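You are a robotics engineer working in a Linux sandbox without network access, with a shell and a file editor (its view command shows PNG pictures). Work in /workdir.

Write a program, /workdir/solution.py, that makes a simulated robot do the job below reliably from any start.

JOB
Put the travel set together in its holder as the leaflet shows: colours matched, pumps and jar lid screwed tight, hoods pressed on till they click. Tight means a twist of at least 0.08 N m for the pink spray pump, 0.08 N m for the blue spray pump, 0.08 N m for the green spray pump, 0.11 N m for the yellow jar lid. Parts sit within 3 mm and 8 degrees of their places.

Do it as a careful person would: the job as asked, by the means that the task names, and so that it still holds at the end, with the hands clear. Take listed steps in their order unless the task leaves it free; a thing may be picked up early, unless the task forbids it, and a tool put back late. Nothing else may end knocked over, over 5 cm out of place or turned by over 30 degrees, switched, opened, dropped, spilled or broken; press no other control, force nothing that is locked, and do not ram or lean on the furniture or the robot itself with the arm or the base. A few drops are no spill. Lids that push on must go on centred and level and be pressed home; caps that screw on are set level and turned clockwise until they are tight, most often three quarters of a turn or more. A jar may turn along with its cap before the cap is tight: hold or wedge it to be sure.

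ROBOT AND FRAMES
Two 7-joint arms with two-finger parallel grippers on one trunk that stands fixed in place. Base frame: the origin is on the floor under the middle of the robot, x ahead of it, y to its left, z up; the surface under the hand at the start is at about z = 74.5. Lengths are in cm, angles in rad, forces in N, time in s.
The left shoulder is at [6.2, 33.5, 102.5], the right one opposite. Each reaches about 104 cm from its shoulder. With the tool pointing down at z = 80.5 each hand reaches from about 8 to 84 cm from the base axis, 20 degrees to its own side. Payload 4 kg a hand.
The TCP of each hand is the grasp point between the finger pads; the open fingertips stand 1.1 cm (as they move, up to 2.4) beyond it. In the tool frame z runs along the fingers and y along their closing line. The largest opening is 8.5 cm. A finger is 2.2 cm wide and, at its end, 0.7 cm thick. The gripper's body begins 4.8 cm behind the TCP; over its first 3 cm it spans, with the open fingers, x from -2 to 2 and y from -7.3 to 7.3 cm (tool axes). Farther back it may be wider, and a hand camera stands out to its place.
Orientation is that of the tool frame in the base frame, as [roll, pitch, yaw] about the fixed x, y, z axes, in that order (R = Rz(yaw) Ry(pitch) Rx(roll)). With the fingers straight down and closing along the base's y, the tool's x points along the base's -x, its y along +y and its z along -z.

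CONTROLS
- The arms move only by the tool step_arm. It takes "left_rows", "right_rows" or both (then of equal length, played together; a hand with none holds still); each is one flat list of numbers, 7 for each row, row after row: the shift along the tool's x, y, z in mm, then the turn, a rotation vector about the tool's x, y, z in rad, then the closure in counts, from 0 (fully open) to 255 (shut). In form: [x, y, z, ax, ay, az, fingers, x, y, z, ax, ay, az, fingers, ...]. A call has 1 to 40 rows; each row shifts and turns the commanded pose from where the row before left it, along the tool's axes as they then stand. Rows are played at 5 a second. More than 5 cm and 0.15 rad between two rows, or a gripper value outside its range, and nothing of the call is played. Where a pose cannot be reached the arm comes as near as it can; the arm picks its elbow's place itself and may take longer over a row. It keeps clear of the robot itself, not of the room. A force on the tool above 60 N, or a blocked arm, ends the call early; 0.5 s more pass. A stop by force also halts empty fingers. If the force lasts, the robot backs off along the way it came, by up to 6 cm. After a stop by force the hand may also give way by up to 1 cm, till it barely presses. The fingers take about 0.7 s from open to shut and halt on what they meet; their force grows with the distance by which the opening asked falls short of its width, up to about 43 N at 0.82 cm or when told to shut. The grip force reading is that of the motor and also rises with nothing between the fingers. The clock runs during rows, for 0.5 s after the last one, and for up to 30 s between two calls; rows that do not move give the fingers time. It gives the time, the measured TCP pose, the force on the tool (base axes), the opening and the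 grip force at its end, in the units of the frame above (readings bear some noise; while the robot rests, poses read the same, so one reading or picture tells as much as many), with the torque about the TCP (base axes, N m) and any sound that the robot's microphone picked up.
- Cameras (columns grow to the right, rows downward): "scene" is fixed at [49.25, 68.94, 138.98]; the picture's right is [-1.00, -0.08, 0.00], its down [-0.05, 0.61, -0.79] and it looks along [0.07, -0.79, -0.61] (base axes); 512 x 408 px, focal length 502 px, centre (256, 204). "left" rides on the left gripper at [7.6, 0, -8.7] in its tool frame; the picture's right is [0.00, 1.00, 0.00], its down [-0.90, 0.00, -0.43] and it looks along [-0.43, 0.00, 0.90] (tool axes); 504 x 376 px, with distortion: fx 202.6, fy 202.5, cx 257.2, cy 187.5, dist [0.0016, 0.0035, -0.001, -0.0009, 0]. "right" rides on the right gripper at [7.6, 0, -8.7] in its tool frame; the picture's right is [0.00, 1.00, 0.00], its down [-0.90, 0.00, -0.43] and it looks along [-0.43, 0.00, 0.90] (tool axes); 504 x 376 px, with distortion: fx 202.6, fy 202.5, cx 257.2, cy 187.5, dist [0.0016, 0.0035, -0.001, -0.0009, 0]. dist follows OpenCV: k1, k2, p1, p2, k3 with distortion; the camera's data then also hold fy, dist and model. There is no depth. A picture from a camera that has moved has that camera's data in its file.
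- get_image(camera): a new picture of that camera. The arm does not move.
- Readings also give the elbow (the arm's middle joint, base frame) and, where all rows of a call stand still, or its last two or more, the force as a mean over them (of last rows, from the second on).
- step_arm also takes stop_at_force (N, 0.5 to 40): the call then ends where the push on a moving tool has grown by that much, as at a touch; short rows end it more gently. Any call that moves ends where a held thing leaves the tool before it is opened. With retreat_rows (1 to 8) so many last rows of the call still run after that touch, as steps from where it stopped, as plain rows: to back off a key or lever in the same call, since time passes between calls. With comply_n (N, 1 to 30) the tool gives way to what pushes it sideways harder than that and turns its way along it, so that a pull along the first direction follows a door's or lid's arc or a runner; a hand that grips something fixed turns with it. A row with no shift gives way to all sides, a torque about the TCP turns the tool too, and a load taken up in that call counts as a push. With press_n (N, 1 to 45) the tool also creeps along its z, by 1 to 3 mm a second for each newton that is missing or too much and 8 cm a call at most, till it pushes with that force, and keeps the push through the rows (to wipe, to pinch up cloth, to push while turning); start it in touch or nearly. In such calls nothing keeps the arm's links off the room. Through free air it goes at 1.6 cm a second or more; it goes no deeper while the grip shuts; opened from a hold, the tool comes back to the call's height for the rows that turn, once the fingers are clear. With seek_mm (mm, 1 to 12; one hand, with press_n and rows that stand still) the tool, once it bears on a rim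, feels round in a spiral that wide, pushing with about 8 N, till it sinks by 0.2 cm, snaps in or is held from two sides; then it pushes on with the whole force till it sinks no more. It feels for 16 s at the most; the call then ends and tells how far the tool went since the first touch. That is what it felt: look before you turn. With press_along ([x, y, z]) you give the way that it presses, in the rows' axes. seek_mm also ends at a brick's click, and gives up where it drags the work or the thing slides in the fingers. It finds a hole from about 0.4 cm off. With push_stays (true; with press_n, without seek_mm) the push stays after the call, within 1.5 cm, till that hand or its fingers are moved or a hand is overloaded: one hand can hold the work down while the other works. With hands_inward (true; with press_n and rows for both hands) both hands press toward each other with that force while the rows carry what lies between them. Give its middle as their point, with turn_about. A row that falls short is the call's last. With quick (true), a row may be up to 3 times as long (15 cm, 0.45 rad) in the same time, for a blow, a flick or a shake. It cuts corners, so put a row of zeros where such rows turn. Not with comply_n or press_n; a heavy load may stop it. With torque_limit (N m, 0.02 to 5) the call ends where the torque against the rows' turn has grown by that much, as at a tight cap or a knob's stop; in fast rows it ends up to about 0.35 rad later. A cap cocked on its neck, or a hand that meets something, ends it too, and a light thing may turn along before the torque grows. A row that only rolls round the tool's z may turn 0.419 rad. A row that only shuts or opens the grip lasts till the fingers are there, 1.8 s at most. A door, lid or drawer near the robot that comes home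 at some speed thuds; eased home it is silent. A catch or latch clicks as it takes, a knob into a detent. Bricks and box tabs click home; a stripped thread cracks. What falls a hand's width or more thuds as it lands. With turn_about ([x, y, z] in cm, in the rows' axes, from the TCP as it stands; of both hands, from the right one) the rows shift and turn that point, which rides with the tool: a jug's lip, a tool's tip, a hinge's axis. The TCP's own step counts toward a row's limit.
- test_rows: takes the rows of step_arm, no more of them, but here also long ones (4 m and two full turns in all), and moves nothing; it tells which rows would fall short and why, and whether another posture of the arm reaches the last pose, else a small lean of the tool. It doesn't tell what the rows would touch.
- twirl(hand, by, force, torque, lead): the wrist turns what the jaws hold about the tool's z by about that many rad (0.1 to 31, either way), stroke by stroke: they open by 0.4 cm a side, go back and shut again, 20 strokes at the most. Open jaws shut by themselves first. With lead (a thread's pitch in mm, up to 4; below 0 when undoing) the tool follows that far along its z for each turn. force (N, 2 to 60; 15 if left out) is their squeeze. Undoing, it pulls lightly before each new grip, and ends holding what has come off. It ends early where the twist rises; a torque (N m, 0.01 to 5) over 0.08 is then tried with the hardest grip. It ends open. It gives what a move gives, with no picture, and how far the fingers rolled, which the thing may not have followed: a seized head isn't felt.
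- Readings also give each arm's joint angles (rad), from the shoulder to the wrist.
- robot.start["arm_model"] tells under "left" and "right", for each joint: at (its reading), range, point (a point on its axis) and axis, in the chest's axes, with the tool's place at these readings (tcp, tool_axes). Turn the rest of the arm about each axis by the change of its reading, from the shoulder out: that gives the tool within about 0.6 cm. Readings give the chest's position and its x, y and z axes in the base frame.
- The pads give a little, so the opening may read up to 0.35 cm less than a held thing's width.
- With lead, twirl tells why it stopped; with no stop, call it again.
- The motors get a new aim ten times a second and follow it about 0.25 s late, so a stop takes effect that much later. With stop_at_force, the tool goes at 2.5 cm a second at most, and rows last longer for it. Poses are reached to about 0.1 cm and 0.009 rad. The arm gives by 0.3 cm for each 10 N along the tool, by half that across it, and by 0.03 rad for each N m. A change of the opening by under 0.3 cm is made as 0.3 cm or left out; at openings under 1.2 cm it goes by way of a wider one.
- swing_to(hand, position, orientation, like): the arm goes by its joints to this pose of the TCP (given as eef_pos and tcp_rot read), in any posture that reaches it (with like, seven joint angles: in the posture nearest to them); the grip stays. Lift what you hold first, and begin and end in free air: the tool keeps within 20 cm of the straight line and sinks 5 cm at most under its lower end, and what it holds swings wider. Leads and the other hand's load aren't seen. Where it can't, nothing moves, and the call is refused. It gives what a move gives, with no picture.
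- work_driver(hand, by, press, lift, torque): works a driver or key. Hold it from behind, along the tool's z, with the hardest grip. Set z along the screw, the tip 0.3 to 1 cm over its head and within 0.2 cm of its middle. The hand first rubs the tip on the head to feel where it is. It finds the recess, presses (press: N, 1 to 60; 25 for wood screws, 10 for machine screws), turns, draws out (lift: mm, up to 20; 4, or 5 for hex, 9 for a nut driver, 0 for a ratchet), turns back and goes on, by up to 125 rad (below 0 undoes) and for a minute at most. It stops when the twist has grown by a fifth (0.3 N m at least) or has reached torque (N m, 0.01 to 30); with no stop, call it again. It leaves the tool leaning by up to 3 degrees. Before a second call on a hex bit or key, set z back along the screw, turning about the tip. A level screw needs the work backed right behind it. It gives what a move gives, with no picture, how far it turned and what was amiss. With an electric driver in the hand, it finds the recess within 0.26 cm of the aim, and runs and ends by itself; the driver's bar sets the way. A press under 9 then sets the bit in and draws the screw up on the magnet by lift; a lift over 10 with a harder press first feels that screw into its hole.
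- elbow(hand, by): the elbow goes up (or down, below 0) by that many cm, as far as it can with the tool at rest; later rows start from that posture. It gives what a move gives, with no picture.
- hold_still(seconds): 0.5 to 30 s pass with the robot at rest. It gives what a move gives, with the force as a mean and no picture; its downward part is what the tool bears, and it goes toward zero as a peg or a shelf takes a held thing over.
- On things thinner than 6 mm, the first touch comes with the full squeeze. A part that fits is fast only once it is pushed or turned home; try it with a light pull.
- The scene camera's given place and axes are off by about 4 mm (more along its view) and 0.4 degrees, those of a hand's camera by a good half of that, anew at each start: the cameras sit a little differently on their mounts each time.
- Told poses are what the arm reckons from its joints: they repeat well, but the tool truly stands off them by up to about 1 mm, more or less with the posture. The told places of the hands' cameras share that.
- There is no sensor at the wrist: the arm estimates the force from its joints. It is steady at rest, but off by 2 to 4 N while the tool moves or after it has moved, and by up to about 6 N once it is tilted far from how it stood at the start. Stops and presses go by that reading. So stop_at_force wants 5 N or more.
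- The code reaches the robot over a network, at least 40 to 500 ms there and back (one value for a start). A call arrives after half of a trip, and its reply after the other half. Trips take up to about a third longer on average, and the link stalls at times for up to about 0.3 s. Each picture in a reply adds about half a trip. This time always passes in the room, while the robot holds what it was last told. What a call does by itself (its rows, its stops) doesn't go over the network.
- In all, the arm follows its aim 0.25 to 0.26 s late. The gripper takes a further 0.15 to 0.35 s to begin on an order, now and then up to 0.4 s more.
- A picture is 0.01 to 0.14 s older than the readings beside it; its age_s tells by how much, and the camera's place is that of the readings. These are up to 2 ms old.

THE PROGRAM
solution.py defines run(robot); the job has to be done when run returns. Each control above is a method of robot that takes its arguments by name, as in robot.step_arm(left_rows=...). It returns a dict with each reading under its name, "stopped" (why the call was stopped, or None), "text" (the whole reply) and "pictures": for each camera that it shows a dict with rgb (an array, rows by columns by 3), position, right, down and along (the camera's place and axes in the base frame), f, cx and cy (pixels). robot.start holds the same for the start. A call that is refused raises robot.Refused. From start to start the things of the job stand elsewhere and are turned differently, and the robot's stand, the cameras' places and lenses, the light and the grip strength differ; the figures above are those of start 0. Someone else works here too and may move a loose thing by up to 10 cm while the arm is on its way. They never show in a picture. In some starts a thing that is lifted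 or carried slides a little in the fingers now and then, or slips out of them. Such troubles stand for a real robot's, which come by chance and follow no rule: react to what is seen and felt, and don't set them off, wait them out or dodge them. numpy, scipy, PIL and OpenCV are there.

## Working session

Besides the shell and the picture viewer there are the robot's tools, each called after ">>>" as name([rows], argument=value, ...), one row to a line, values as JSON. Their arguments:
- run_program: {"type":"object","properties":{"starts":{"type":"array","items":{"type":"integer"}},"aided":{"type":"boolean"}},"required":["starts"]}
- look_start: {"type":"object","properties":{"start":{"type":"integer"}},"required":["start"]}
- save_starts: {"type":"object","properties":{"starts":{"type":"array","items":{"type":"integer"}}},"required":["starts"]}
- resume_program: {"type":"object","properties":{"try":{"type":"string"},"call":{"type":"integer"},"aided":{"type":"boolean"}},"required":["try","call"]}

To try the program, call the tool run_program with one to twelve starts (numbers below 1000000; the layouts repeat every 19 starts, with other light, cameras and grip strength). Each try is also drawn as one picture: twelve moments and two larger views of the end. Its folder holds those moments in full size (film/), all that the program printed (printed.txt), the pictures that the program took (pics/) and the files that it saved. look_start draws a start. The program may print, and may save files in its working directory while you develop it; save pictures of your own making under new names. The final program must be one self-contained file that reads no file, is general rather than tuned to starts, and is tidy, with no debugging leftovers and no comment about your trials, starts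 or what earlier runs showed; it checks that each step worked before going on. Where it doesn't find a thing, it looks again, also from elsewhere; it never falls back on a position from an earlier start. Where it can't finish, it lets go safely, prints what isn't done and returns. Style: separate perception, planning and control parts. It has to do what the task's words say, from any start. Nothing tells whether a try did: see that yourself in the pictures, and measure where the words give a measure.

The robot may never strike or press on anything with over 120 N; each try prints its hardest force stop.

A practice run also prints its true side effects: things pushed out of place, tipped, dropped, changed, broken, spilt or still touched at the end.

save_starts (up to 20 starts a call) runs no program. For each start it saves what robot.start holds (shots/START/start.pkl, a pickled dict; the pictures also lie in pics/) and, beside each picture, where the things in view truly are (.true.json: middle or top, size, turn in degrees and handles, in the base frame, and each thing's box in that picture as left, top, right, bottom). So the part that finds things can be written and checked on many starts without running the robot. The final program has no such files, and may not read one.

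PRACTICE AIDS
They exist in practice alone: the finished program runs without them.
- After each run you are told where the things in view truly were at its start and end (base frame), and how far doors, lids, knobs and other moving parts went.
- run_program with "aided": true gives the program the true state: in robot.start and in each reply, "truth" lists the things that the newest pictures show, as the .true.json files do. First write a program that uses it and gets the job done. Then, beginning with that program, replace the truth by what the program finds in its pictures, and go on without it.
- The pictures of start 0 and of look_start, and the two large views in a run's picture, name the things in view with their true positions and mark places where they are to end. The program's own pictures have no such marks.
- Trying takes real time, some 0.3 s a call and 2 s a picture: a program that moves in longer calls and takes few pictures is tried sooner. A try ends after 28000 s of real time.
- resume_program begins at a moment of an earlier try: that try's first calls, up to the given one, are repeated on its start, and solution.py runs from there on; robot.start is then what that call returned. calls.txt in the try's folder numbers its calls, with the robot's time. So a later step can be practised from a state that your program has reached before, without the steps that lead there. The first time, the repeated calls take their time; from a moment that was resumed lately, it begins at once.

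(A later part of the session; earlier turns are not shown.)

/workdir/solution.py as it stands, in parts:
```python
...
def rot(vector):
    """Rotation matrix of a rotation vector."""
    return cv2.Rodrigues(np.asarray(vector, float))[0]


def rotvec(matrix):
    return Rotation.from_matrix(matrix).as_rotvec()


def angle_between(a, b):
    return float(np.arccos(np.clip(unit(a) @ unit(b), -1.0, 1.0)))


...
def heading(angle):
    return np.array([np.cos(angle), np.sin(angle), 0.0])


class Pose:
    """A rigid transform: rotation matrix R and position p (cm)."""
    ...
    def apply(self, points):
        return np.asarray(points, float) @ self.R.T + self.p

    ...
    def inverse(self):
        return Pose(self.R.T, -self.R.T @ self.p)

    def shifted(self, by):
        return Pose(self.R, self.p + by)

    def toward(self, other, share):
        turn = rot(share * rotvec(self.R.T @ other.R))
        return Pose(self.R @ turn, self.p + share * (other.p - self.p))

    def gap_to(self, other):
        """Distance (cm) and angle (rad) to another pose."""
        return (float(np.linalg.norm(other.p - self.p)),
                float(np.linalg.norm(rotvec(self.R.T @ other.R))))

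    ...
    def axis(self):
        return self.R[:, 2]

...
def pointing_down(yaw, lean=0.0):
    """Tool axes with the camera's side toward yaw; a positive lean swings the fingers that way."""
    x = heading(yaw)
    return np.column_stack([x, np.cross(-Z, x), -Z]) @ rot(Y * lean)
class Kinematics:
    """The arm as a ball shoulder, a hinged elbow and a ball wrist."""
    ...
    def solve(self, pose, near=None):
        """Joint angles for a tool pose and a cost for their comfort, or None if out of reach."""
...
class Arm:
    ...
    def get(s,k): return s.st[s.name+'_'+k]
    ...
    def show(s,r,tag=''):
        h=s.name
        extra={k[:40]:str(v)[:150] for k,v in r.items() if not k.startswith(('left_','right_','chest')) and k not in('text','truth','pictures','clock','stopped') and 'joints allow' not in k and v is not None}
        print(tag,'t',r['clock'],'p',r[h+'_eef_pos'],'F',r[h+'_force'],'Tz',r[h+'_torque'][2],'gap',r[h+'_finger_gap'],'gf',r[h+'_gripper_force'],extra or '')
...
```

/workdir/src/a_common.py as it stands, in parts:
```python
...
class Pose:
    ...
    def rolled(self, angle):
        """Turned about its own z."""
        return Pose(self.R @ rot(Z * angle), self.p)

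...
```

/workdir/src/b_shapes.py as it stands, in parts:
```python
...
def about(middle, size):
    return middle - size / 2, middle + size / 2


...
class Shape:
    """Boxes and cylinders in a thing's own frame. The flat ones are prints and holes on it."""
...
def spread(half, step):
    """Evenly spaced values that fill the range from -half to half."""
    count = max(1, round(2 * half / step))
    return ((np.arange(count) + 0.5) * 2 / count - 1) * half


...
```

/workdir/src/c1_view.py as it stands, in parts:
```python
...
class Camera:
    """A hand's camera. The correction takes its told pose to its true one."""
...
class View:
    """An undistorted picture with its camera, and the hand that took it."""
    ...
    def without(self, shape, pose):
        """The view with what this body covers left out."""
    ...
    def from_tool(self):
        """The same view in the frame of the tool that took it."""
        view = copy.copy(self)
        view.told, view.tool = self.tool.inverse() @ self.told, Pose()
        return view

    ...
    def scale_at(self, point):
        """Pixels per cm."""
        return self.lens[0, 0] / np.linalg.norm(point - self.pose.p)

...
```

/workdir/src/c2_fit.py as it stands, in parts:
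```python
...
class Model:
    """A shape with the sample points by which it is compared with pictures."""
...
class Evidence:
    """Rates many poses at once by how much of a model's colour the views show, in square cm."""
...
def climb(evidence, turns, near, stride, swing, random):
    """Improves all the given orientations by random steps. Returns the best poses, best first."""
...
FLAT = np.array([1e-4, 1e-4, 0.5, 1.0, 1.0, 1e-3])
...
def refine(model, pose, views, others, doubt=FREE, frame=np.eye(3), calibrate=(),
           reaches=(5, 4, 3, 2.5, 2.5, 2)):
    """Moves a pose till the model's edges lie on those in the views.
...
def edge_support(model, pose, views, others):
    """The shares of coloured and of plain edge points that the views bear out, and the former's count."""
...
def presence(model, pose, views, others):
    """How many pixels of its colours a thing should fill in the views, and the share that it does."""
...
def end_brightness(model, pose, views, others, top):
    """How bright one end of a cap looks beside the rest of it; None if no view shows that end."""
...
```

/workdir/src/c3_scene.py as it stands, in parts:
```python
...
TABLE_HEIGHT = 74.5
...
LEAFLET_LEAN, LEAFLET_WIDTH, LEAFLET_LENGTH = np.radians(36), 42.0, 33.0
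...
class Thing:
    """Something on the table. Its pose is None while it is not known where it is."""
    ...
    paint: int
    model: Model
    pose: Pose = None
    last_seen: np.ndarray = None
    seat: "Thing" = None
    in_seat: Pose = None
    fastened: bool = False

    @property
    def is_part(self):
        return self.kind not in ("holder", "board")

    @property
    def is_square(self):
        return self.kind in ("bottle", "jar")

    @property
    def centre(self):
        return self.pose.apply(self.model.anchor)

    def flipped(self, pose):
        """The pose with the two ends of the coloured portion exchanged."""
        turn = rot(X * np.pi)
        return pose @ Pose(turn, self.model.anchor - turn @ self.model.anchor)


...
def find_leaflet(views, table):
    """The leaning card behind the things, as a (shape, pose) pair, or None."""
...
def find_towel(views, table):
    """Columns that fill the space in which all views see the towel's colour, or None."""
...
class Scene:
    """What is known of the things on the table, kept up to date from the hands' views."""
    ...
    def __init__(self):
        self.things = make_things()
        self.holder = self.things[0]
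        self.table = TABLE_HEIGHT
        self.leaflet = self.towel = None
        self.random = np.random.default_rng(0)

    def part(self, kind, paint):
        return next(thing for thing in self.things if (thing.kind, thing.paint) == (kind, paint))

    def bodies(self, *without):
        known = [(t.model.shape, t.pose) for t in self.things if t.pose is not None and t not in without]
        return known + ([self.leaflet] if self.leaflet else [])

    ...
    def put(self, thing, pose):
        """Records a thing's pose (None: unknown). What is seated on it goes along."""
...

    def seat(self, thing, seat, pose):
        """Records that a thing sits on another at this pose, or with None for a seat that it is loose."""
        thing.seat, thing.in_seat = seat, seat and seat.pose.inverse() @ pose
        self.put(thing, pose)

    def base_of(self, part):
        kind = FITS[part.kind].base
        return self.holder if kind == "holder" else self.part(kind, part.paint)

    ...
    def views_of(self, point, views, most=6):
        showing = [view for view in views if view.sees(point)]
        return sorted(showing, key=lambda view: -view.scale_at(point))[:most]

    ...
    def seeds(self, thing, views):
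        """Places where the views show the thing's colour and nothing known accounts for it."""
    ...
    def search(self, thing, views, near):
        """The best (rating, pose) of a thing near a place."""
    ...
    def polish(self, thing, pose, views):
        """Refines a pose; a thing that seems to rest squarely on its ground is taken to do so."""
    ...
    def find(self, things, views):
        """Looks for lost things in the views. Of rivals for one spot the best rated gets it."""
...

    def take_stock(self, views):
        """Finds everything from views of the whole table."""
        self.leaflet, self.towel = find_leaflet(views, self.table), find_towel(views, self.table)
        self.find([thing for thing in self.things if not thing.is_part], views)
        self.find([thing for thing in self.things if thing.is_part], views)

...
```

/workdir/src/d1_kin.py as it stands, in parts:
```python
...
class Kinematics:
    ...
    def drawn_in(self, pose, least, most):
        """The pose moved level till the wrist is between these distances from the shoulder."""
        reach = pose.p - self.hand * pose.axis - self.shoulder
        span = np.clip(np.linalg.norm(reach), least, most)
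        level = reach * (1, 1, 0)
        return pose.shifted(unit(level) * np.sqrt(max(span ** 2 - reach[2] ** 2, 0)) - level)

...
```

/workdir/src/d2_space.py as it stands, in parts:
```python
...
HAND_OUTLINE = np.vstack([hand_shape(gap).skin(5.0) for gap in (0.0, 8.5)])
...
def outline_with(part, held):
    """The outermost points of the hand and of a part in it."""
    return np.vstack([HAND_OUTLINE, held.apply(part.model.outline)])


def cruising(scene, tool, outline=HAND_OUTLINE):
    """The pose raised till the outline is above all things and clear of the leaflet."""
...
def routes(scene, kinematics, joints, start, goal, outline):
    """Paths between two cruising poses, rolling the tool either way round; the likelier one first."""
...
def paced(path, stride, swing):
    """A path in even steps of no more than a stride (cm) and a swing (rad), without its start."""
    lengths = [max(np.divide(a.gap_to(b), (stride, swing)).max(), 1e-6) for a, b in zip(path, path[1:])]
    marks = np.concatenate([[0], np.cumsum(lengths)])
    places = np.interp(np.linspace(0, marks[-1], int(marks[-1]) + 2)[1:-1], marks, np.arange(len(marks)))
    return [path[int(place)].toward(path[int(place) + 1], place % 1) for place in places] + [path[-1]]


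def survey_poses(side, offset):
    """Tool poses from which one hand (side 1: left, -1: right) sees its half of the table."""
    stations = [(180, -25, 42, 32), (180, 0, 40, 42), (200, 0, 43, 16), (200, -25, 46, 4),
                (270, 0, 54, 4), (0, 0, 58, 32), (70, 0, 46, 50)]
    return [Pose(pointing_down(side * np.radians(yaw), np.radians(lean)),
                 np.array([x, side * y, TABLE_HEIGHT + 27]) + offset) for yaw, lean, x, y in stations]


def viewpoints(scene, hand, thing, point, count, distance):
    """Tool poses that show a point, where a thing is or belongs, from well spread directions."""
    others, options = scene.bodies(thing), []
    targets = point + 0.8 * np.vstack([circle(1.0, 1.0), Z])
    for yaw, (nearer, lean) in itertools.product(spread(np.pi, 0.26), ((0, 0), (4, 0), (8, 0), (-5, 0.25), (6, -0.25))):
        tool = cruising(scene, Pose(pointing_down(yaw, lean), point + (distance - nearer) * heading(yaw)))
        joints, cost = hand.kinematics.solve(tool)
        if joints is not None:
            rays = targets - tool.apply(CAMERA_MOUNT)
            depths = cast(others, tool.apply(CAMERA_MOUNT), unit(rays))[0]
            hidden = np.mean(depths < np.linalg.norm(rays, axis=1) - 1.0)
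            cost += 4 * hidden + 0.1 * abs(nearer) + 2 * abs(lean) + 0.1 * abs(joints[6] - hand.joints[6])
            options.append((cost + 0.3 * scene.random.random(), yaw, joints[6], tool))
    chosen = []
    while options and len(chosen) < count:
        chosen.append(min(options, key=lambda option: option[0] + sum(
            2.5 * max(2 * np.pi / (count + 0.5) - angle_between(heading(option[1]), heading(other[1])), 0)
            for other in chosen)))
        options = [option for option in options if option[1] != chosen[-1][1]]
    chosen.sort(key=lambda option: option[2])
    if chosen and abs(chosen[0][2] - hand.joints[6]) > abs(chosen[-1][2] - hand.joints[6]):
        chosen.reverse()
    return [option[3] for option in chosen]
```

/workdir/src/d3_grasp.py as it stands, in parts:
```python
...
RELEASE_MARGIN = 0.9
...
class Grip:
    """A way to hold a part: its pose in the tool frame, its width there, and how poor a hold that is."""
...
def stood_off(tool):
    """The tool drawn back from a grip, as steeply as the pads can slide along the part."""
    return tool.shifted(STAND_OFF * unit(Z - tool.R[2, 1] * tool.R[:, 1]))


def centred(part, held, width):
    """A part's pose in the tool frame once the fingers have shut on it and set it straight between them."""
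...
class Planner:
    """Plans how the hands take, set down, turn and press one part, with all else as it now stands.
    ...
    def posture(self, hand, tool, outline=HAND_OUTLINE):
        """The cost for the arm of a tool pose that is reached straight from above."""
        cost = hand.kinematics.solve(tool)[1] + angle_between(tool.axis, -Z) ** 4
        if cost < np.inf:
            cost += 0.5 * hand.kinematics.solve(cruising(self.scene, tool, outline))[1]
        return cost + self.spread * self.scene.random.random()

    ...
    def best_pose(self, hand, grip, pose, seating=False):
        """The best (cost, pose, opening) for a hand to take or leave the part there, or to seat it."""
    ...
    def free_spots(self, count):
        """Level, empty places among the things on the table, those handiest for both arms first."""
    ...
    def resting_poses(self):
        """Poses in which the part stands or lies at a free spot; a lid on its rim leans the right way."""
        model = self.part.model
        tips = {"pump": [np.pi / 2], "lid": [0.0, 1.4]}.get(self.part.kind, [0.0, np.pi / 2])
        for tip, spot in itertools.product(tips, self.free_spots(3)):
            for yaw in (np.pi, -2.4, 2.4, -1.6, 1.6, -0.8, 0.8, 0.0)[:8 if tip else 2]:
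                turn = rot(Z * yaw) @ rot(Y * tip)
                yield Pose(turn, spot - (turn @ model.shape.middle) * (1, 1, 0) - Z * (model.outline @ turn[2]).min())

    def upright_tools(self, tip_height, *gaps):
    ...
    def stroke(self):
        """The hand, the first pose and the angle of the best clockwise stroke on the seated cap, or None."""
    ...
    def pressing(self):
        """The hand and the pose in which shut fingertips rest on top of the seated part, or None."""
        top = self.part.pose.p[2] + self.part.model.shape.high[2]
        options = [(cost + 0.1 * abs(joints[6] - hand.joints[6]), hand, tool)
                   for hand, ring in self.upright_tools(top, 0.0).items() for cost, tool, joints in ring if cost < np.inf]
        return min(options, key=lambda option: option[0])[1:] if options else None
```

```bash
cd /workdir && python - <<'E'
p='src/c3_scene.py'; s=open(p).read()
s=s.replace('''    def flipped(self, pose):''','''    @property
    def in_holder(self):
        return self.seat.in_holder @ self.in_seat if self.seat else Pose()

    def flipped(self, pose):''')
a=s.index("    def take_stock(self, views):")
s=s[:a]+'''    def find_landmarks(self, views):
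        """Finds the leaflet, the towel and the holder in views of the whole table."""
        self.leaflet = self.leaflet or find_leaflet(views, self.table)
        self.towel = self.towel or find_towel(views, self.table)
        self.track_set(views)

    def calibrate(self, views):
        """Corrects the cameras' told poses so that their views of the holder agree."""
        cameras = list(dict.fromkeys(view.camera for view in views))
        self.put(self.holder, refine(self.holder.model, self.holder.pose, views, self.bodies(self.holder), FLAT,
                                     calibrate=cameras, reaches=(6, 5, 4, 3, 3, 2.5, 2, 2)))

    def find_loose(self, views):
        """Looks for the boards and the lost parts. An unseen leaflet is assumed close behind them all."""
        self.find([thing for thing in self.things if thing.kind == "board"], views)
        self.find(self.parts, views)
        if self.leaflet is None:
            foot = max(thing.last_seen[0] for thing in self.things if thing.last_seen is not None) + 8
            self.leaflet = (Shape([box((0, 3), about(0, 120), (-2, LEAFLET_LENGTH), WHITE)]),
                            Pose(rot(Y * LEAFLET_LEAN), (foot, 0, self.table)))

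    def review(self, views):
        """Checks the loose parts that close views show, and looks in them for the lost ones."""
        for part in self.parts:
            if part.pose is None or part.seat:
                continue
            close = [view for view in self.views_of(part.centre, views) if view.scale_at(part.centre) > 5.5]
            expected, share = presence(part.model, part.pose, close, self.bodies(part))
            if len(close) > 1 and expected > 150:
                rating, pose = self.polish(part, part.pose, close) if share > 0.4 else (0.0, None)
                self.put(part, pose if rating > self.FOUND else None)
        self.find(self.parts, views)

    def pinpoint(self, part, views):
        """Fits a loose part afresh in views taken around it. Tells whether it is there."""
        near = part.centre
        rating, pose = max(self.polish(part, part.pose, views), self.search(part, views, near),
                           key=lambda result: result[0])
        self.put(part, None)
        for rival in self.parts:
            if rival.paint == part.paint and not rival.seat and rival is not part:
                rival_rating, rival_pose = self.search(rival, views, near)
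                if rival_rating > max(rating + 0.1, self.FOUND) and (
                        pose is None or np.linalg.norm(rival_pose.apply(rival.model.anchor) - near) < 1.2):
                    self.put(rival, rival_pose)
                    return False
        if rating > self.FOUND:
            self.put(part, self.open_end_down(part, pose, views) if part.kind in ("hood", "lid") else pose)
        return part.pose is not None

    def open_end_down(self, cap, pose, views):
        """Of a cap's two poses with the same outline, the one whose open end is the dark one."""
        pose = pose if pose.axis[2] > 0 else cap.flipped(pose)
        bottom, top = (end_brightness(cap.model, pose, views, self.bodies(cap), end) for end in (False, True))
        limit = 0.62 if pose.axis[2] > 0.7 else 0.45
        return cap.flipped(pose) if (limit if top is None else top) < (bottom or limit) else pose

    def whole_set(self):
        """The holder and all that is seated in it as one thing."""
        solids = self.holder.model.shape.solids + [
            (is_round, centre + part.in_holder.p, half, paint) for part in self.seated
            for (is_round, centre, half, paint), thin in zip(part.model.shape.solids, part.model.shape.thin) if not thin]
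        whole = Thing("set", "holder", BLUE, Model(Shape(solids)))
        whole.model.anchor = self.holder.model.anchor
        return whole

    def track_set(self, views):
        """Follows the holder with all that is in it, also when it was moved."""
        whole, pose, options = self.whole_set(), self.holder.pose, [(self.FOUND, None)]
        self.put(self.holder, None)
        if pose is not None:
            rating, pose = self.polish(whole, pose, views)
            if rating > self.FOUND and presence(whole.model, pose, views, self.bodies())[1] > 0.7:
                return self.put(self.holder, pose)
            options += [(rating, pose), self.search(whole, views, self.holder.last_seen)]
        options += [self.search(whole, views, seed) for seed in self.seeds(whole, views)]
        self.put(self.holder, max(options, key=lambda option: option[0])[1])

    def in_place(self, part, pose):
        """Whether a part at this pose sits on its base, fastened or not."""
        base, fit = self.base_of(part), FITS[part.kind]
        if base.pose is None or base.is_part and not base.fastened:
            return False
        offset = pose.p - self.goal(part).p
        return (np.hypot(*offset[:2]) < 0.4 and fit.home_at - fit.set_at - 0.3 < offset[2] < 0.35
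                and angle_between(pose.axis, Z) < 0.13)

    def check_seated(self, views):
        """Refines where the seated parts sit. One that is not in its place counts as loose, one too high as unfastened."""
        for part in self.seated:
            if part.seat is None:
                continue
            fit, others = FITS[part.kind], self.bodies(part)
            pose = refine(part.model, part.pose, views, others, SEATED)
            expected, share = presence(part.model, pose, views, others)
            if expected < 60:
                continue
            if share < 0.55 or not self.in_place(part, pose):
                self.unseat(part, pose if share > 0.55 else None)
                continue
            home = self.goal(part).p[2] + fit.home_at - fit.set_at
            part.fastened = part.is_square or part.fastened and pose.p[2] < home + 0.25
            place = np.append(pose.apply(part.model.anchor)[:2], home if part.fastened else pose.p[2])
            self.seat(part, Pose(rot(Z * pose.yaw), place))

    def drift(self, thing, views):
        """The small motion that takes a part or the set to where one hand now sees it; None if it is gone."""
        model = self.whole_set().model if thing is self.holder else thing.model
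        others = self.bodies(thing, *(self.seated if thing is self.holder else ()))
        pose = refine(model, thing.pose, views, others, NEARBY, reaches=(5, 4, 3, 2.5, 2))
        expected, share = presence(model, pose, views[-1:], others)
        if expected < 40:
            return Pose()
        if share > 0.6 and np.linalg.norm(pose.apply(model.anchor) - thing.centre) < 0.5:
            return pose @ thing.pose.inverse()
        return None

    def pose_in_hand(self, part, held, view):
        """A part's pose between the fingers as the hand's own camera shows it; None if it is not there."""
        model, views = part.model, [view.from_tool()]

        def rated(pose):
            pose = refine(model, pose, views, [], IN_GRIP)
            return sum(edge_support(model, pose, views, [])[:2]), presence(model, pose, views, [])[1], pose

        options = [rated(held)]
        if options[0][0] < 1.2 or options[0][1] < 0.8:
            near = held.apply(model.anchor)
            turns = np.array([rot(Y * angle) @ held.R for angle in spread(1.6, 0.03)])
            evidence = Evidence(model, views, [], near, model.shape.radius + 3)
            found = [rated(pose) for pose in climb(evidence, turns, near, 0.6 * (X + Z), 0.15 * Y, self.random)[:30:10]]
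            options += [(rating - 0.15, share, pose) for rating, share, pose in found]
        _, share, pose = max(options, key=lambda option: option[0] + option[1])
        return pose if share > 0.5 else None
'''
s=s.replace('''    def seat(self, thing, seat, pose):
        """Records that a thing sits on another at this pose, or with None for a seat that it is loose."""
        thing.seat, thing.in_seat = seat, seat and seat.pose.inverse() @ pose
        self.put(thing, pose)
''','''    def seat(self, part, pose):
        """Records that a part sits on its base at this pose."""
        part.seat = self.base_of(part)
        part.in_seat = part.seat.pose.inverse() @ pose
        self.put(part, pose)

    def unseat(self, part, pose):
        """Records that a part is loose, and so all that was on it."""
        self.put(part, pose)
        part.seat, part.fastened = None, False
        for rider in self.seated:
            if rider.seat is part:
                self.unseat(rider, rider.pose)
''')
s=s.replace('''        self.holder = self.things[0]
''','''        self.holder, self.parts = self.things[0], [thing for thing in self.things if thing.is_part]
''')
s=s.replace('''    def part(self, kind, paint):''','''    @property
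    def seated(self):
        return [part for part in self.parts if part.seat]

    def part(self, kind, paint):''')
open(p,'w').write(s)
p='src/c2_fit.py'; s=open(p).read()
s=s.replace('''MOUNT = ''','''SEATED = np.array([0.1, 0.1, 0.1, 0.3, 0.3, 0.3])
NEARBY = np.array([0.004, 0.004, 0.04, 0.1, 0.1, 0.06])
IN_GRIP = np.array([0.01, 0.1, 0.01, 0.15, 0.05, 0.15])
MOUNT = ''')
open(p,'w').write(s)
p='src/d2_space.py'; s=open(p).read()
s=s.replace("tool = cruising(scene, Pose(pointing_down(yaw, lean), point + (distance - nearer) * heading(yaw)))","tool = cruising(scene, Pose(pointing_down(yaw, lean), point + (distance - nearer) * heading(yaw)), hand.outline)")
s=s.replace('''def survey_poses(side, offset):''','''def parking_pose(side):
    return Pose(pointing_down(np.pi), (30, side * 52, TABLE_HEIGHT + 30))


def survey_poses(side, offset):''')
open(p,'w').write(s)
p='src/d3_grasp.py'; s=open(p).read()
s=s.replace("cost = hand.kinematics.solve(tool)[1] + angle_between(tool.axis, -Z) ** 4","cost = hand.kinematics.solve(tool)[1] + angle_between(tool.axis, -Z) ** 4 + 0.4 * hand.parked")
open(p,'w').write(s)
E
cat > src/e1_hand.py <<'E'
# ======================================================================== control: one arm

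class Setback(Exception):
    """A step did not go as planned. The job is taken up again from what the cameras show."""


class Hand:
    """An arm with its gripper and its camera. Both hands share one dict of the latest readings."""

    OPEN = 8.5
    MOST_ROWS = 40
    CALM, BRISK = (4.5, 0.14), (10.0, 0.32)

    def __init__(self, robot, side, readings):
        self.robot, self.side, self.readings = robot, side, readings
        chest = Pose(np.array(readings["chest axes"]).T, readings["chest position"])
        self.kinematics = Kinematics(readings["arm_model"][side], chest)
        self.camera, self.opening, self.parked = Camera(), self.OPEN, False
        self.load = self.grip = None
        self.sounds = ""

    def reading(self, name):
        return self.readings[f"{self.side}_{name}"]

    @property
    def pose(self):
        return Pose(Rotation.from_euler("xyz", self.reading("tcp_rot")).as_matrix(), self.reading("eef_pos"))

    @property
    def joints(self):
        return np.array(self.reading("joint angles"))

    @property
    def gap(self):
        return self.reading("finger_gap")

    @property
    def outline(self):
        return outline_with(self.load, self.grip.held) if self.load else HAND_OUTLINE

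    def call(self, control, **arguments):
        try:
            reply = getattr(self.robot, control)(**arguments)
        except self.robot.Refused as refusal:
            raise Setback(f"{control} was refused: {refusal}") from refusal
        self.readings.update(reply)
        self.sounds += str(reply.get("heard") or "")
        if self.load and self.gap < 0.3 * self.grip.width:
            self.lose_load()
        return reply

    def lose_load(self):
        part, self.load = self.load, None
        part.last_seen = np.append(self.pose.p[:2], TABLE_HEIGHT + 1.5)
        raise Setback(f"the {part.name} slipped out of the fingers")

    def look(self):
        picture = self.call("get_image", camera=self.side)["pictures"][self.side]
        return View(picture, self.camera, self.pose, self.gap)

    def rows(self, poses):
        """The rows that take the tool through these poses, as the argument for this hand."""
        closure = int(np.clip(round((self.OPEN - self.opening) * 255 / self.OPEN), 0, 255))
        steps = [last.inverse() @ pose for last, pose in zip([self.pose] + poses, poses)]
        return {f"{self.side}_rows": [float(value) for step in steps
                                      for value in (*step.p * 10, *rotvec(step.R), closure)]}

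    def play(self, poses, **options):
        """Takes the tool through closely spaced poses. Tells whether it got through without a stop."""
        for first in range(0, len(poses), self.MOST_ROWS):
            if self.call("step_arm", **self.rows(poses[first:first + self.MOST_ROWS]), **options)["stopped"]:
                return False
        return True

    def can_follow(self, path):
        poses = paced([self.pose] + path, *self.BRISK)
        return (len(poses) <= self.MOST_ROWS
                and f"{self.side} hand would fall short" not in self.call("test_rows", **self.rows(poses)))

    def follow(self, *legs, brisk=False):
        """Goes along paths through free air, halting for a moment at the end of each."""
        poses = [self.pose]
        for leg in legs:
            steps = paced(poses[-1:] + leg, *(self.BRISK if brisk else self.CALM))
            if len(steps) > 1 or poses[-1].gap_to(leg[-1])[0] > 0.01 or leg is legs[-1]:
                poses += steps + steps[-1:]
        if not self.play(poses[1:], quick=brisk) or not self.is_at(poses[-1], 1.2, 0.08):
            raise Setback(f"the {self.side} hand did not get where it was sent")

    def is_at(self, pose, distance, angle):
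        return np.all(np.less(self.pose.gap_to(pose), (distance, angle)))

    def settle(self, pose):
        """A short move that ends as exactly at a pose as the readings tell."""
        for _ in range(3):
            if not self.is_at(pose, 0.03, 0.004):
                self.follow([pose])

    def swing(self, pose):
        """Goes to a pose by the joints, in the posture that the planner has in mind."""
        joints = self.kinematics.solve(pose)[0]
        if joints is None:
            raise Setback(f"the {self.side} hand cannot reach there")
        self.call("swing_to", hand=self.side, position=pose.p.tolist(), like=joints.tolist(),
                  orientation=Rotation.from_matrix(pose.R).as_euler("xyz").tolist())

    def touch(self, goal, force, stride=0.3):
        """Feels its way toward a pose and tells whether something stopped it.

        The force reading is rough, so a stop counts only when it comes twice at one place.
        """
        stop = None
        for _ in range(8):
            if self.play(paced([self.pose, goal], stride, 0.05), stop_at_force=force):
                return False
            if stop is not None and np.linalg.norm(self.pose.p - stop) < 0.12:
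                break
            stop = self.pose.p
        return True

    def approach(self, goal):
        """Goes to a pose close to things, and no farther than to an unexpected touch."""
        if self.touch(goal, 9.0, 0.5) and not self.is_at(goal, 0.2, 0.05):
            raise Setback(f"the {self.side} hand met something on its way")
        if not self.is_at(goal, 0.4, 0.05):
            raise Setback(f"the {self.side} hand did not get where it was sent")

    def open(self, opening):
        self.load, self.opening = None, opening
        self.play([self.pose])

    def shut_on(self, width):
        """Shuts the fingers hard and makes sure that they hold something of this width."""
        opening = self.opening
        self.open(0.0)
        if not max(width - 0.4, 0.3 * width) < self.gap < width + 0.3:
            found = self.gap
            self.open(opening)
            raise Setback(f"the fingers shut to {found:.1f} cm instead of {width:.1f} cm")

    def press(self, force, rows):
        self.play([self.pose] * rows, press_n=force)

    def twist(self, angle, force, torque):
        """Turns clockwise while pressing. Tells how far it got and whether the torque stopped it."""
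        self.press(force, 3)
        start = self.pose
        through = self.play(paced([start, start.rolled(angle)], 1.0, 0.09), press_n=force, torque_limit=torque)
        return rotvec(start.R.T @ self.pose.R)[2], not through
E
cat > src/e2_moves.py <<'E'
# ======================================================================== control: handling things

TOUCH_FORCE = 6.0
TWIST_FORCE, TWIST_TORQUE = 12.0, 0.25
MOST_TWIST = 3.4 * 2 * np.pi
SNAP_FORCES = (15.0, 25.0, 35.0, 45.0)
FEELING_SPOTS = [0.0 * X] + [radius * heading(angle) for radius, step in ((0.14, 1.05), (0.28, 0.63))
                             for angle in np.arange(0, 6.2, step)]


class Handler:
    """Carries out planned moves with one hand at a time, checking each by sight and touch."""

    def __init__(self, robot, scene):
        readings = dict(robot.start)
        self.scene, self.hands = scene, [Hand(robot, side, readings) for side in ("left", "right")]

    def travel(self, hand, tool):
        """Takes the tool straight up and then across, to a pose or as near above it as is safe."""
        outline, brisk = hand.outline, hand.load is None
        start, goal = (cruising(self.scene, pose, outline) for pose in (hand.pose, tool))
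        if np.linalg.norm((goal.p - start.p)[:2]) < 1.0 and start.gap_to(goal)[1] < 0.15 and start.p[2] < goal.p[2] + 1:
            return hand.follow([goal], brisk=brisk)
        for route in routes(self.scene, hand.kinematics, hand.joints, start, goal, outline):
            if hand.can_follow(route):
                return hand.follow([start], route, brisk=brisk)
        high = [pose.shifted(Z * max(self.scene.table + 33 - pose.p[2], 0)) for pose in (start, goal)]
        hand.follow([hand.kinematics.drawn_in(high[0], 35, 70)] if start.p[2] > hand.pose.p[2] + 99 else [start],
                    [hand.kinematics.drawn_in(high[0], 35, 70)], brisk=brisk)
        hand.swing(hand.kinematics.drawn_in(high[1], 35, 70))
        hand.follow([goal], brisk=brisk)

    def park(self, hand):
        if not hand.parked:
            self.travel(hand, parking_pose(hand.kinematics.outward))
            hand.parked = True

    def go(self, hand, tool):
        """Travels with one hand after the other one has made way."""
        for other in self.hands:
            if other is not hand:
                self.park(other)
        hand.parked = False
        self.travel(hand, tool)

    def past_load(self, hand, view):
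        return view.without(hand.load.model.shape, view.tool @ hand.grip.held) if hand.load else view

    def views_from(self, hand, tools):
        """Views from those of the tool poses that the hand gets to."""
        views, load = [], hand.load
        if not load:
            hand.opening = hand.OPEN
        for tool in tools:
            try:
                self.go(hand, tool)
                views.append(self.past_load(hand, hand.look()))
            except Setback:
                if hand.load is not load:
                    raise
        return views

    def sight(self, thing, views):
        """The correction for a pose near a thing, from the hand's latest views of it."""
        drift = self.scene.drift(thing, views)
        if drift is None:
            self.scene.put(thing, None)
            raise Setback(f"the {thing.name} is no longer where it was")
        return drift

    def pick(self, part, transfer):
        hand, width = transfer.hand, transfer.grip.width
        hand.opening = transfer.opening
        self.go(hand, stood_off(transfer.tool))
        views = [hand.look()]
        hand.approach(stood_off(self.sight(part, views) @ transfer.tool))
        views.append(hand.look())
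        drift = self.sight(part, views)
        pose, tool = drift @ part.pose, drift @ transfer.tool
        hand.settle(stood_off(tool))
        try:
            hand.approach(tool)
            hand.shut_on(width)
        except Setback:
            self.withdraw(hand)
            raise
        hand.load, hand.grip = part, Grip(centred(part, hand.pose.inverse() @ pose, width), width)
        self.scene.put(part, None)
        self.check_load(hand, hand.look())
        self.withdraw(hand)
        self.check_load(hand, hand.look())

    def withdraw(self, hand):
        """Leaves the things the way that the hand came in."""
        knee = stood_off(hand.pose)
        hand.follow([hand.pose.toward(knee, 0.25)], [knee, cruising(self.scene, knee, hand.outline)])

    def check_load(self, hand, view):
        """Updates how the load lies in the fingers. Tells whether it has slid."""
        part, grip = hand.load, hand.grip
        held = self.scene.pose_in_hand(part, grip.held, view)
        if held is None:
            return False
        held = centred(part, held, grip.width)
        slid = np.linalg.norm(held.apply(part.model.outline) - grip.held.apply(part.model.outline), axis=1).max() > 0.3
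        if slid:
            hand.grip = Grip(held, grip.width)
        return slid

    def bring_over(self, hand, planner, pose, seating):
        """Takes the load above a place, anew if it slides on the way. Returns its pose there and a view."""
        for _ in range(4):
            variant = planner.best_pose(hand, hand.grip, pose, seating)[1]
            if variant is None:
                break
            self.go(hand, variant @ hand.grip.held.inverse())
            view = hand.look()
            if not self.check_load(hand, view):
                return variant, self.past_load(hand, view)
        raise Setback(f"the {hand.load.name} cannot be put there as it is held")

    def insert(self, hand, planner):
        """Sets the load into its pocket or onto its base and lets go."""
        scene, part = self.scene, hand.load
        base = scene.base_of(part)
        place, view = self.bring_over(hand, planner, scene.goal(part), True)
        clearance = base.pose.p[2] + base.model.shape.high[2] + 0.7 - place.p[2] - part.model.shape.low[2]
        hand.approach((self.sight(scene.holder, [view]) @ place @ hand.grip.held.inverse()).shifted(Z * clearance))
        near = hand.look()
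        self.check_load(hand, near)
        tool = self.sight(scene.holder, [view, self.past_load(hand, near)]) @ place @ hand.grip.held.inverse()
        hand.sounds = ""
        self.feel_in(hand, tool, clearance, FITS[part.kind].slack)
        self.let_go(hand)
        scene.seat(part, place)
        self.withdraw(hand)

    def feel_in(self, hand, tool, height, slack):
        """Lowers the load to a pose, trying spots around it as long as it lands on a rim."""
        spots, lowest = list(FEELING_SPOTS), height
        while spots:
            aim = tool.shifted(spots.pop(0))
            hand.settle(aim.shifted(Z * height))
            if not hand.touch(aim.shifted(-0.7 * Z), TOUCH_FORCE):
                break
            left = hand.pose.p[2] - tool.p[2]
            if left < slack:
                return
            if left < lowest - 1.2 and len(spots) < len(FEELING_SPOTS) - 1:
                spots = list(FEELING_SPOTS)
            lowest, height = min(lowest, left), left + 0.3
            hand.follow([hand.pose.shifted(0.3 * Z)])
        raise Setback(f"the {hand.load.name} did not go in")

    def let_go(self, hand):
        hand.open(hand.grip.width + RELEASE_MARGIN)

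    def set_down(self, hand, planner, rest):
        """Puts the load down at a free spot."""
        part = hand.load
        place, _ = self.bring_over(hand, planner, rest, False)
        tool = place @ hand.grip.held.inverse()
        hand.touch(tool.shifted(-0.5 * Z), TOUCH_FORCE, 0.5)
        pose = hand.pose @ hand.grip.held
        self.let_go(hand)
        self.scene.put(part, pose)
        self.withdraw(hand)

    def reach_cap(self, hand, tool, opening, clearance):
        """Brings the empty hand to just above a pose at a seated cap. Returns that pose as now seen."""
        hand.opening = opening
        self.go(hand, tool)
        tool = self.sight(self.scene.holder, [hand.look()]) @ tool
        hand.approach(tool.shifted(Z * clearance))
        hand.settle(tool.shifted(Z * clearance))
        return tool

    def screw(self, cap, hand, tool, angle):
        """Turns a cap stroke by stroke till two strokes in a row end at the torque."""
        width, total, stops = cap.model.shape.width, 0.0, 0
        tool = self.reach_cap(hand, tool, width + RELEASE_MARGIN, 2.0)
        try:
            hand.approach(tool)
            while stops < 2 and total < MOST_TWIST:
                hand.shut_on(width)
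                turned, stopped = hand.twist(angle, TWIST_FORCE, TWIST_TORQUE)
                total, stops = total + max(turned, 0.2), (stops + 1 if turned < 0.7 else 1) * stopped
                hand.open(width + RELEASE_MARGIN)
                hand.follow([hand.pose.shifted(Z)], [tool.rolled(turned / 2).shifted(Z), tool.shifted(Z)])
                hand.settle(tool)
        finally:
            self.withdraw(hand)

    def press(self, hood, hand, tool):
        """Presses a hood down ever harder. Tells whether it clicked."""
        tool = self.reach_cap(hand, tool, 0.0, 0.9)
        if hand.touch(tool.shifted(-0.5 * Z), TOUCH_FORCE):
            for force in SNAP_FORCES:
                if not self.heard_click():
                    hand.press(force, 6)
        self.withdraw(hand)
        return self.heard_click()

    def heard_click(self):
        return any(sound in hand.sounds for hand in self.hands for sound in ("snap", "click"))
E
cat > src/f_job.py <<'E'
# ======================================================================== the job

MOST_ATTEMPTS = 8


class Job:
    """Puts the set together part by part, in the leaflet's order."""

    def __init__(self, robot):
        self.scene = Scene()
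        self.handler = Handler(robot, self.scene)
        self.hands = self.handler.hands
        self.surveys = 0

    def planner(self, part, spread):
        return Planner(self.scene, self.hands, part, spread)

    def survey(self, hands):
        """Views of the whole table, each time from other places."""
        offset = self.scene.random.uniform(-4, 4, 3) * (1, 1, 0.5) * (self.surveys > 0)
        self.surveys += 1
        return [view for hand in hands
                for view in self.handler.views_from(hand, survey_poses(hand.kinematics.outward, offset))]

    def look_around(self, hand, thing, point, count, distance):
        return self.handler.views_from(hand, viewpoints(self.scene, hand, thing, point, count, distance))

    def hand_for(self, point):
        """The hand that holds something, else the one at work unless the point is far over to the other's side."""
        return max(self.hands, key=lambda hand: hand.kinematics.outward * point[1]
                   + 6 * (not hand.parked) + 1000 * bool(hand.load))

    def take_stock(self):
        """Finds all things and tunes the cameras on the holder."""
        scene, views = self.scene, []
        for hand in sorted(self.hands, key=lambda hand: -hand.kinematics.outward * hand.pose.p[1]):
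            self.handler.park(hand)
        while scene.holder.pose is None:
            if self.surveys == 3:
                raise Setback("the holder is nowhere to be seen")
            views = self.survey(self.hands)
            scene.find_landmarks(views)
        middle = scene.holder.pose.apply(Z * HOLDER_TOP)
        close = [view for hand in self.hands[::-1] for view in self.look_around(hand, scene.holder, middle, 4, 3)]
        scene.track_set(close)
        if scene.holder.pose is not None:
            scene.calibrate(close + scene.views_of(middle, views))
        scene.find_loose(views)

    def inspect_set(self, part):
        """Looks at the holder where a part belongs, and farther afield if the holder is gone."""
        scene = self.scene
        for attempt in range(5):
            known = scene.holder.pose is not None
            point = (scene.holder.pose.apply((POCKETS[part.paint], 0, 4)) if known else scene.holder.last_seen)
            hand = self.hand_for(point)
            if known or attempt < 2:
                views = self.look_around(hand, scene.holder, point, 3, 7 if known else 10)
            else:
                views = self.survey([hand] if hand.load else self.hands)
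            scene.track_set(views)
            if known and scene.holder.pose is not None:
                scene.check_seated(views)
                return
        raise Setback("the holder is nowhere to be seen")

    def locate(self, part):
        """Looks at a loose part from close by, and farther afield if it is not where it was."""
        scene = self.scene
        for attempt in range(5):
            if part.pose is None and (attempt >= 2 or part.last_seen is None):
                scene.find_loose(self.survey(self.hands))
                if part.pose is None:
                    break
            point, known = part.last_seen, part.pose is not None
            hand = self.hand_for(0.7 * point + 0.3 * scene.goal(part).p)
            views = self.look_around(hand, part, point, 3, 6 if known else 10)
            scene.review(views)
            if part.pose is not None and np.linalg.norm(part.centre - point) < 4 and scene.pinpoint(part, views):
                return
        raise Setback(f"the {part.name} is nowhere to be seen")

    def bring(self, part, spread):
        """Takes a loose part to its place, by way of a free spot if the grip has to change."""
        for _ in range(3):
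            self.locate(part)
            if self.scene.in_place(part, part.pose):
                return self.scene.seat(part, part.pose)
            planner = self.planner(part, spread)
            transfer = planner.plan()
            if transfer is None:
                break
            self.handler.pick(part, transfer)
            if transfer.rest is None:
                return self.deliver(transfer.hand, part, spread)
            self.handler.set_down(transfer.hand, planner, transfer.rest)
        raise Setback(f"no grip takes the {part.name} to its place")

    def deliver(self, hand, part, spread):
        """Seats the part in the hand, with a fresh look at the holder after a miss."""
        for tries_left in (2, 1, 0):
            try:
                return self.handler.insert(hand, self.planner(part, spread))
            except Setback as setback:
                if not (hand.load and tries_left):
                    raise
                print(f"{setback}; looking again")
                self.inspect_set(part)

    def fasten(self, part, spread):
        if part.is_square or part.kind == "hood" and self.handler.heard_click():
            return True
        planner = self.planner(part, spread)
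        plan = planner.pressing() if part.kind == "hood" else planner.stroke()
        if plan is None:
            raise Setback(f"no hand gets at the {part.name}")
        if part.kind == "hood":
            return self.handler.press(part, *plan)
        self.handler.screw(part, *plan)
        return True

    def advance(self, part, spread):
        """Does what is left to do for one part and checks it."""
        scene, fit = self.scene, FITS[part.kind]
        for hand in self.hands:
            hand.sounds = ""
        if not part.seat:
            self.bring(part, spread)
        part.fastened = self.fasten(part, spread)
        if part.fastened:
            scene.seat(part, Pose(part.pose.R, scene.goal(part).p + Z * (fit.home_at - fit.set_at)))
        self.inspect_set(part)

    def empty_hands(self):
        """Puts down whatever is still held: as planned for a change of grip, or else just as it hangs."""
        for hand in self.hands:
            if hand.load:
                planner = self.planner(hand.load, 0.0)
                rests = list(planner.resting_poses()) + list(planner.hanging_poses(hand.pose @ hand.grip.held))
                rest = next((rest for rest in rests if planner.best_pose(hand, hand.grip, rest)[0] < 15), None)
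                if rest is None:
                    raise Setback(f"there is no place to put the {hand.load.name} down")
                self.handler.set_down(hand, planner, rest)

    def is_due(self, part):
        base = self.scene.base_of(part)
        return not part.fastened and (base.fastened or not base.is_part)

    def assemble(self):
        attempts, steps, troubled = dict.fromkeys(self.scene.parts, 0), list(FITS), False
        while due := [part for part in attempts if self.is_due(part) and attempts[part] < MOST_ATTEMPTS]:
            part = min(due, key=lambda part: (steps.index(part.kind), attempts[part]))
            attempts[part] += 1
            try:
                if troubled or self.scene.holder.pose is None:
                    self.empty_hands()
                    self.inspect_set(part)
                troubled = False
                if self.is_due(part):
                    self.advance(part, 0.6 * (attempts[part] - 1))
            except Setback as setback:
                troubled = True
                print(f"{part.name}: {setback}")

    def clear_away(self):
        self.empty_hands()
        for hand in self.hands:
            hand.opening = hand.OPEN
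            self.handler.park(hand)


def run(robot):
    job = Job(robot)
    for stage in (job.take_stock, job.assemble, job.clear_away):
        try:
            stage()
        except Setback as setback:
            print(setback)
    undone = [part.name for part in job.scene.parts if not part.fastened]
    print(f"Not done: {', '.join(undone)}." if undone else "The travel set is complete.")
E
python - <<'E'
p='/workdir/src/d3_grasp.py'; s=open(p).read()
s=s.replace('''                turn = rot(Z * yaw) @ rot(Y * tip)
                yield Pose(turn, spot - (turn @ model.shape.middle) * (1, 1, 0) - Z * (model.outline @ turn[2]).min())
''','''                yield self.grounded(rot(Z * yaw) @ rot(Y * tip), spot)

    def hanging_poses(self, pose):
        """Poses in which the part touches down at a free spot without being tipped from this one."""
        for spot, yaw in itertools.product(self.free_spots(3), (0.0, 1.6, -1.6, np.pi)):
            yield self.grounded(rot(Z * yaw) @ pose.R, spot)

    def grounded(self, turn, spot):
        model = self.part.model
        return Pose(turn, spot - (turn @ model.shape.middle) * (1, 1, 0) - Z * (model.outline @ turn[2]).min())
''').replace('''        model = self.part.model
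        tips = ''','''        tips = ''')
open(p,'w').write(s)
p='/workdir/src/e2_moves.py'; s=open(p).read()
s=s.replace('''        hand.follow([hand.kinematics.drawn_in(high[0], 35, 70)] if start.p[2] > hand.pose.p[2] + 99 else [start],
                    [hand.kinematics.drawn_in(high[0], 35, 70)], brisk=brisk)
''','''        hand.follow([start], [hand.kinematics.drawn_in(high[0], 35, 70)], brisk=brisk)
''')
open(p,'w').write(s)
E
cat > dev/trace.py <<'E'

# ---- dev-only tracing
import pickle as _pk, time as _tm, traceback as _tb, os as _os
np.set_printoptions(suppress=True, linewidth=220, precision=2)
_J = {}; _LOG = []; _TR = {}
def _clock(): return _J['job'].hands[0].readings.get('clock', 0)
def _say(*a): print('%6.1f #%d' % (_clock(), _J['n']), *a, flush=True)
def _true(t):
    for n, v in _TR.items():
        if n.split()[-1] == t.name.split()[-1] and (not t.is_part or n.split()[0] == t.name.split()[0]): return v
def _err(t, pose):
    v = _true(t)
    if v is None or pose is None: return ''
    return 'err %s tilt %.0f/%s' % (np.round((pose.apply(t.model.shape.middle) - v['centre']) * 10).astype(int), np.degrees(angle_between(pose.axis, Z)), v.get('tilt'))
def _wrap(cls, name, before=None, after=None):
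    f = getattr(cls, name)
    def g(self, *a, **k):
        c = before(self, *a, **k) if before else None
        r = f(self, *a, **k)
        if after: after(self, r, c, *a, **k)
        return r
    setattr(cls, name, g)
_call = Hand.call
class _Spy:
    def __init__(s, robot): s.r = robot; s.start = robot.start; s.Refused = robot.Refused
    def __getattr__(s, name):
        def f(**k):
            _J['n'] += 1
            r = getattr(s.r, name)(**k)
            for t in r.get('truth') or (): _TR[t['name']] = t
            odd = {a[:46]: str(v)[:110] for a, v in r.items() if not a.startswith(('left_', 'right_', 'chest')) and a not in ('text', 'truth', 'pictures', 'clock', 'stopped') and 'joints allow' not in a and v is not None and not (name == 'test_rows' and 'fall short' not in a) and 'as was asked' not in str(v) and 'amount asked' not in str(v)}
            if odd and name != 'get_image': _say('   ', name, odd)
            if name == 'get_image':
                h = k['camera']; rd = _J['job'].hands[0].readings
                _LOG.append(dict(n=_J['n'], cam=h, truth=r.get('truth'), read={a: v for a, v in rd.items() if a.startswith(h)}, stack=[f.name for f in _tb.extract_stack()[-12:]], state=_state(),
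                                 pic={a: v for a, v in r['pictures'][h].items() if a != 'rgb'}))
            return r
        return f
def _pp(P): return None if P is None else (P.R, P.p)
def _state():
    j = _J['job']; S = j.scene
    return dict(things=[(_pp(t.pose), t.last_seen, t.seat is not None, _pp(t.in_seat), t.fastened) for t in S.things], cams=[_pp(h.camera.correction) for h in j.hands],
                fix=[x and (x[0].solids, _pp(x[1])) for x in (S.leaflet, S.towel)], parked=[h.parked for h in j.hands], opening=[h.opening for h in j.hands],
                loads=[h.load and (h.load.name, _pp(h.grip.held), h.grip.width) for h in j.hands])
def _desc(t): return 'tilt %.0f yaw %.0f' % (np.degrees(angle_between(t.axis, -Z)), np.degrees(t.yaw))
_wrap(Job, '__init__', after=lambda s, *a: _J.update(job=s))
_wrap(Job, 'take_stock', after=lambda s, *a: _say('stock', 'leaflet' if s.scene.leaflet[0].width < 100 else 'NO LEAFLET', [t.name for t in s.scene.things if t.pose is None], [(np.degrees(rotvec(h.camera.correction.R)), h.camera.correction.p) for h in s.hands], 'cpu %.0f' % _tm.process_time()))
_wrap(Job, 'advance', before=lambda s, p, sp: (_say('==', p.name, sp), _J.setdefault('states', {}).update({_J['n']: _state()})))
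_wrap(Job, 'locate', after=lambda s, r, c, p: _say('  located', p.centre, p.pose.axis, _err(p, p.pose)))
_wrap(Job, 'inspect_set', after=lambda s, r, c, p: _say('  set', _err(s.scene.holder, s.scene.holder.pose), p.name, 'seated' if p.seat else 'LOOSE', 'fast' if p.fastened else 'UNFAST', _err(p, p.pose)))
_wrap(Planner, 'plan', after=lambda s, t, c: _say('  plan', t and (t.hand.side, round(t.cost, 1), 'w%.1f+%.1f' % (t.grip.width, t.opening - t.grip.width), _desc(t.tool), 'RELAY' if t.rest else '')))
_wrap(Scene, 'drift', after=lambda s, d, c, t, v: _say('    drift', t.name, d and ((d.apply(t.centre) - t.centre) * 10, np.degrees(rotvec(d.R)).round(1)), _err(t, d and d @ t.pose)))
def _inhand(s, r, c, part, held, view):
    m = part.model.shape.middle
    _say('    in hand', r and ((r.apply(m) - held.apply(m)) * 10, round(np.degrees(rotvec(r.R @ held.R.T))[1], 1)), 'pred', _err(part, view.tool @ held), 'fit', _err(part, r and view.tool @ r))
_wrap(Scene, 'pose_in_hand', after=_inhand)
_wrap(Hand, 'touch', after=lambda s, r, c, goal, force, *a: (r or force < 7) and _say('    touch', r, 'left', s.pose.p - goal.p, 'F', s.reading('force')))
_wrap(Hand, 'twist', after=lambda s, r, c, *a: _say('    twist %.0f' % np.degrees(r[0]), r[1], 'z %.2f' % s.pose.p[2], 'gap', s.gap, 'T', s.reading('torque')[2]))
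_wrap(Hand, 'press', after=lambda s, r, c, f, rows: rows > 3 and _say('    press', f, 'z %.2f' % s.pose.p[2]))
_wrap(Hand, 'swing', before=lambda s, p: _say('    SWING', p.p, _desc(p), s.joints))
_wrap(Handler, 'feel_in', before=lambda s, h, tool, *a: _say('    feel', _desc(tool)))
def _sb(self, *a):
    Exception.__init__(self, *a); _say('  !! setback', *a, [f.name for f in _tb.extract_stack()[-9:-1] if f.name != 'g'])
Setback.__init__ = _sb
_cs = Scene.check_seated
def _check(self, views):
    for part in self.seated:
        o = self.bodies(part); pose = refine(part.model, part.pose, views, o, SEATED); e, sh = presence(part.model, pose, views, o)
        d = pose.p - self.goal(part).p; tl = np.degrees(angle_between(pose.axis, Z))
        if sh < 0.8 or tl > 3.5 or np.hypot(*d[:2]) > 0.25 or abs(pose.p[2] - part.pose.p[2]) > 0.13: _say('    seated?', part.name, 'px %.0f share %.2f' % (e, sh), d * 10, 'tilt %.1f' % tl)
    _cs(self, views)
Scene.check_seated = _check
_run = run
def run(robot):
    _J['n'] = 0
    try: _run(_Spy(robot))
    except Exception: _tb.print_exc(); print(_tb.format_exc())
    _say('cpu %.0f' % _tm.process_time())
    _pk.dump((_LOG, _J.get('states')), open('log.pkl', 'wb'))
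E
cat > dev/mk.sh <<'E'
#!/bin/bash
# usage: mk.sh [suffix files]
cd /workdir; python - "$@" <<'P'
import glob,sys
open('solution.py','w').write('\n\n'.join(open(f).read() for f in sorted(glob.glob('src/*.py'))+sys.argv[1:]))
P
python -c "import ast;ast.parse(open('/workdir/solution.py').read())"; wc -l solution.py
E
dev/mk.sh dev/trace.py && python -c "
import runpy; runpy.run_path('solution.py')"
```

```text
2219 solution.py
```

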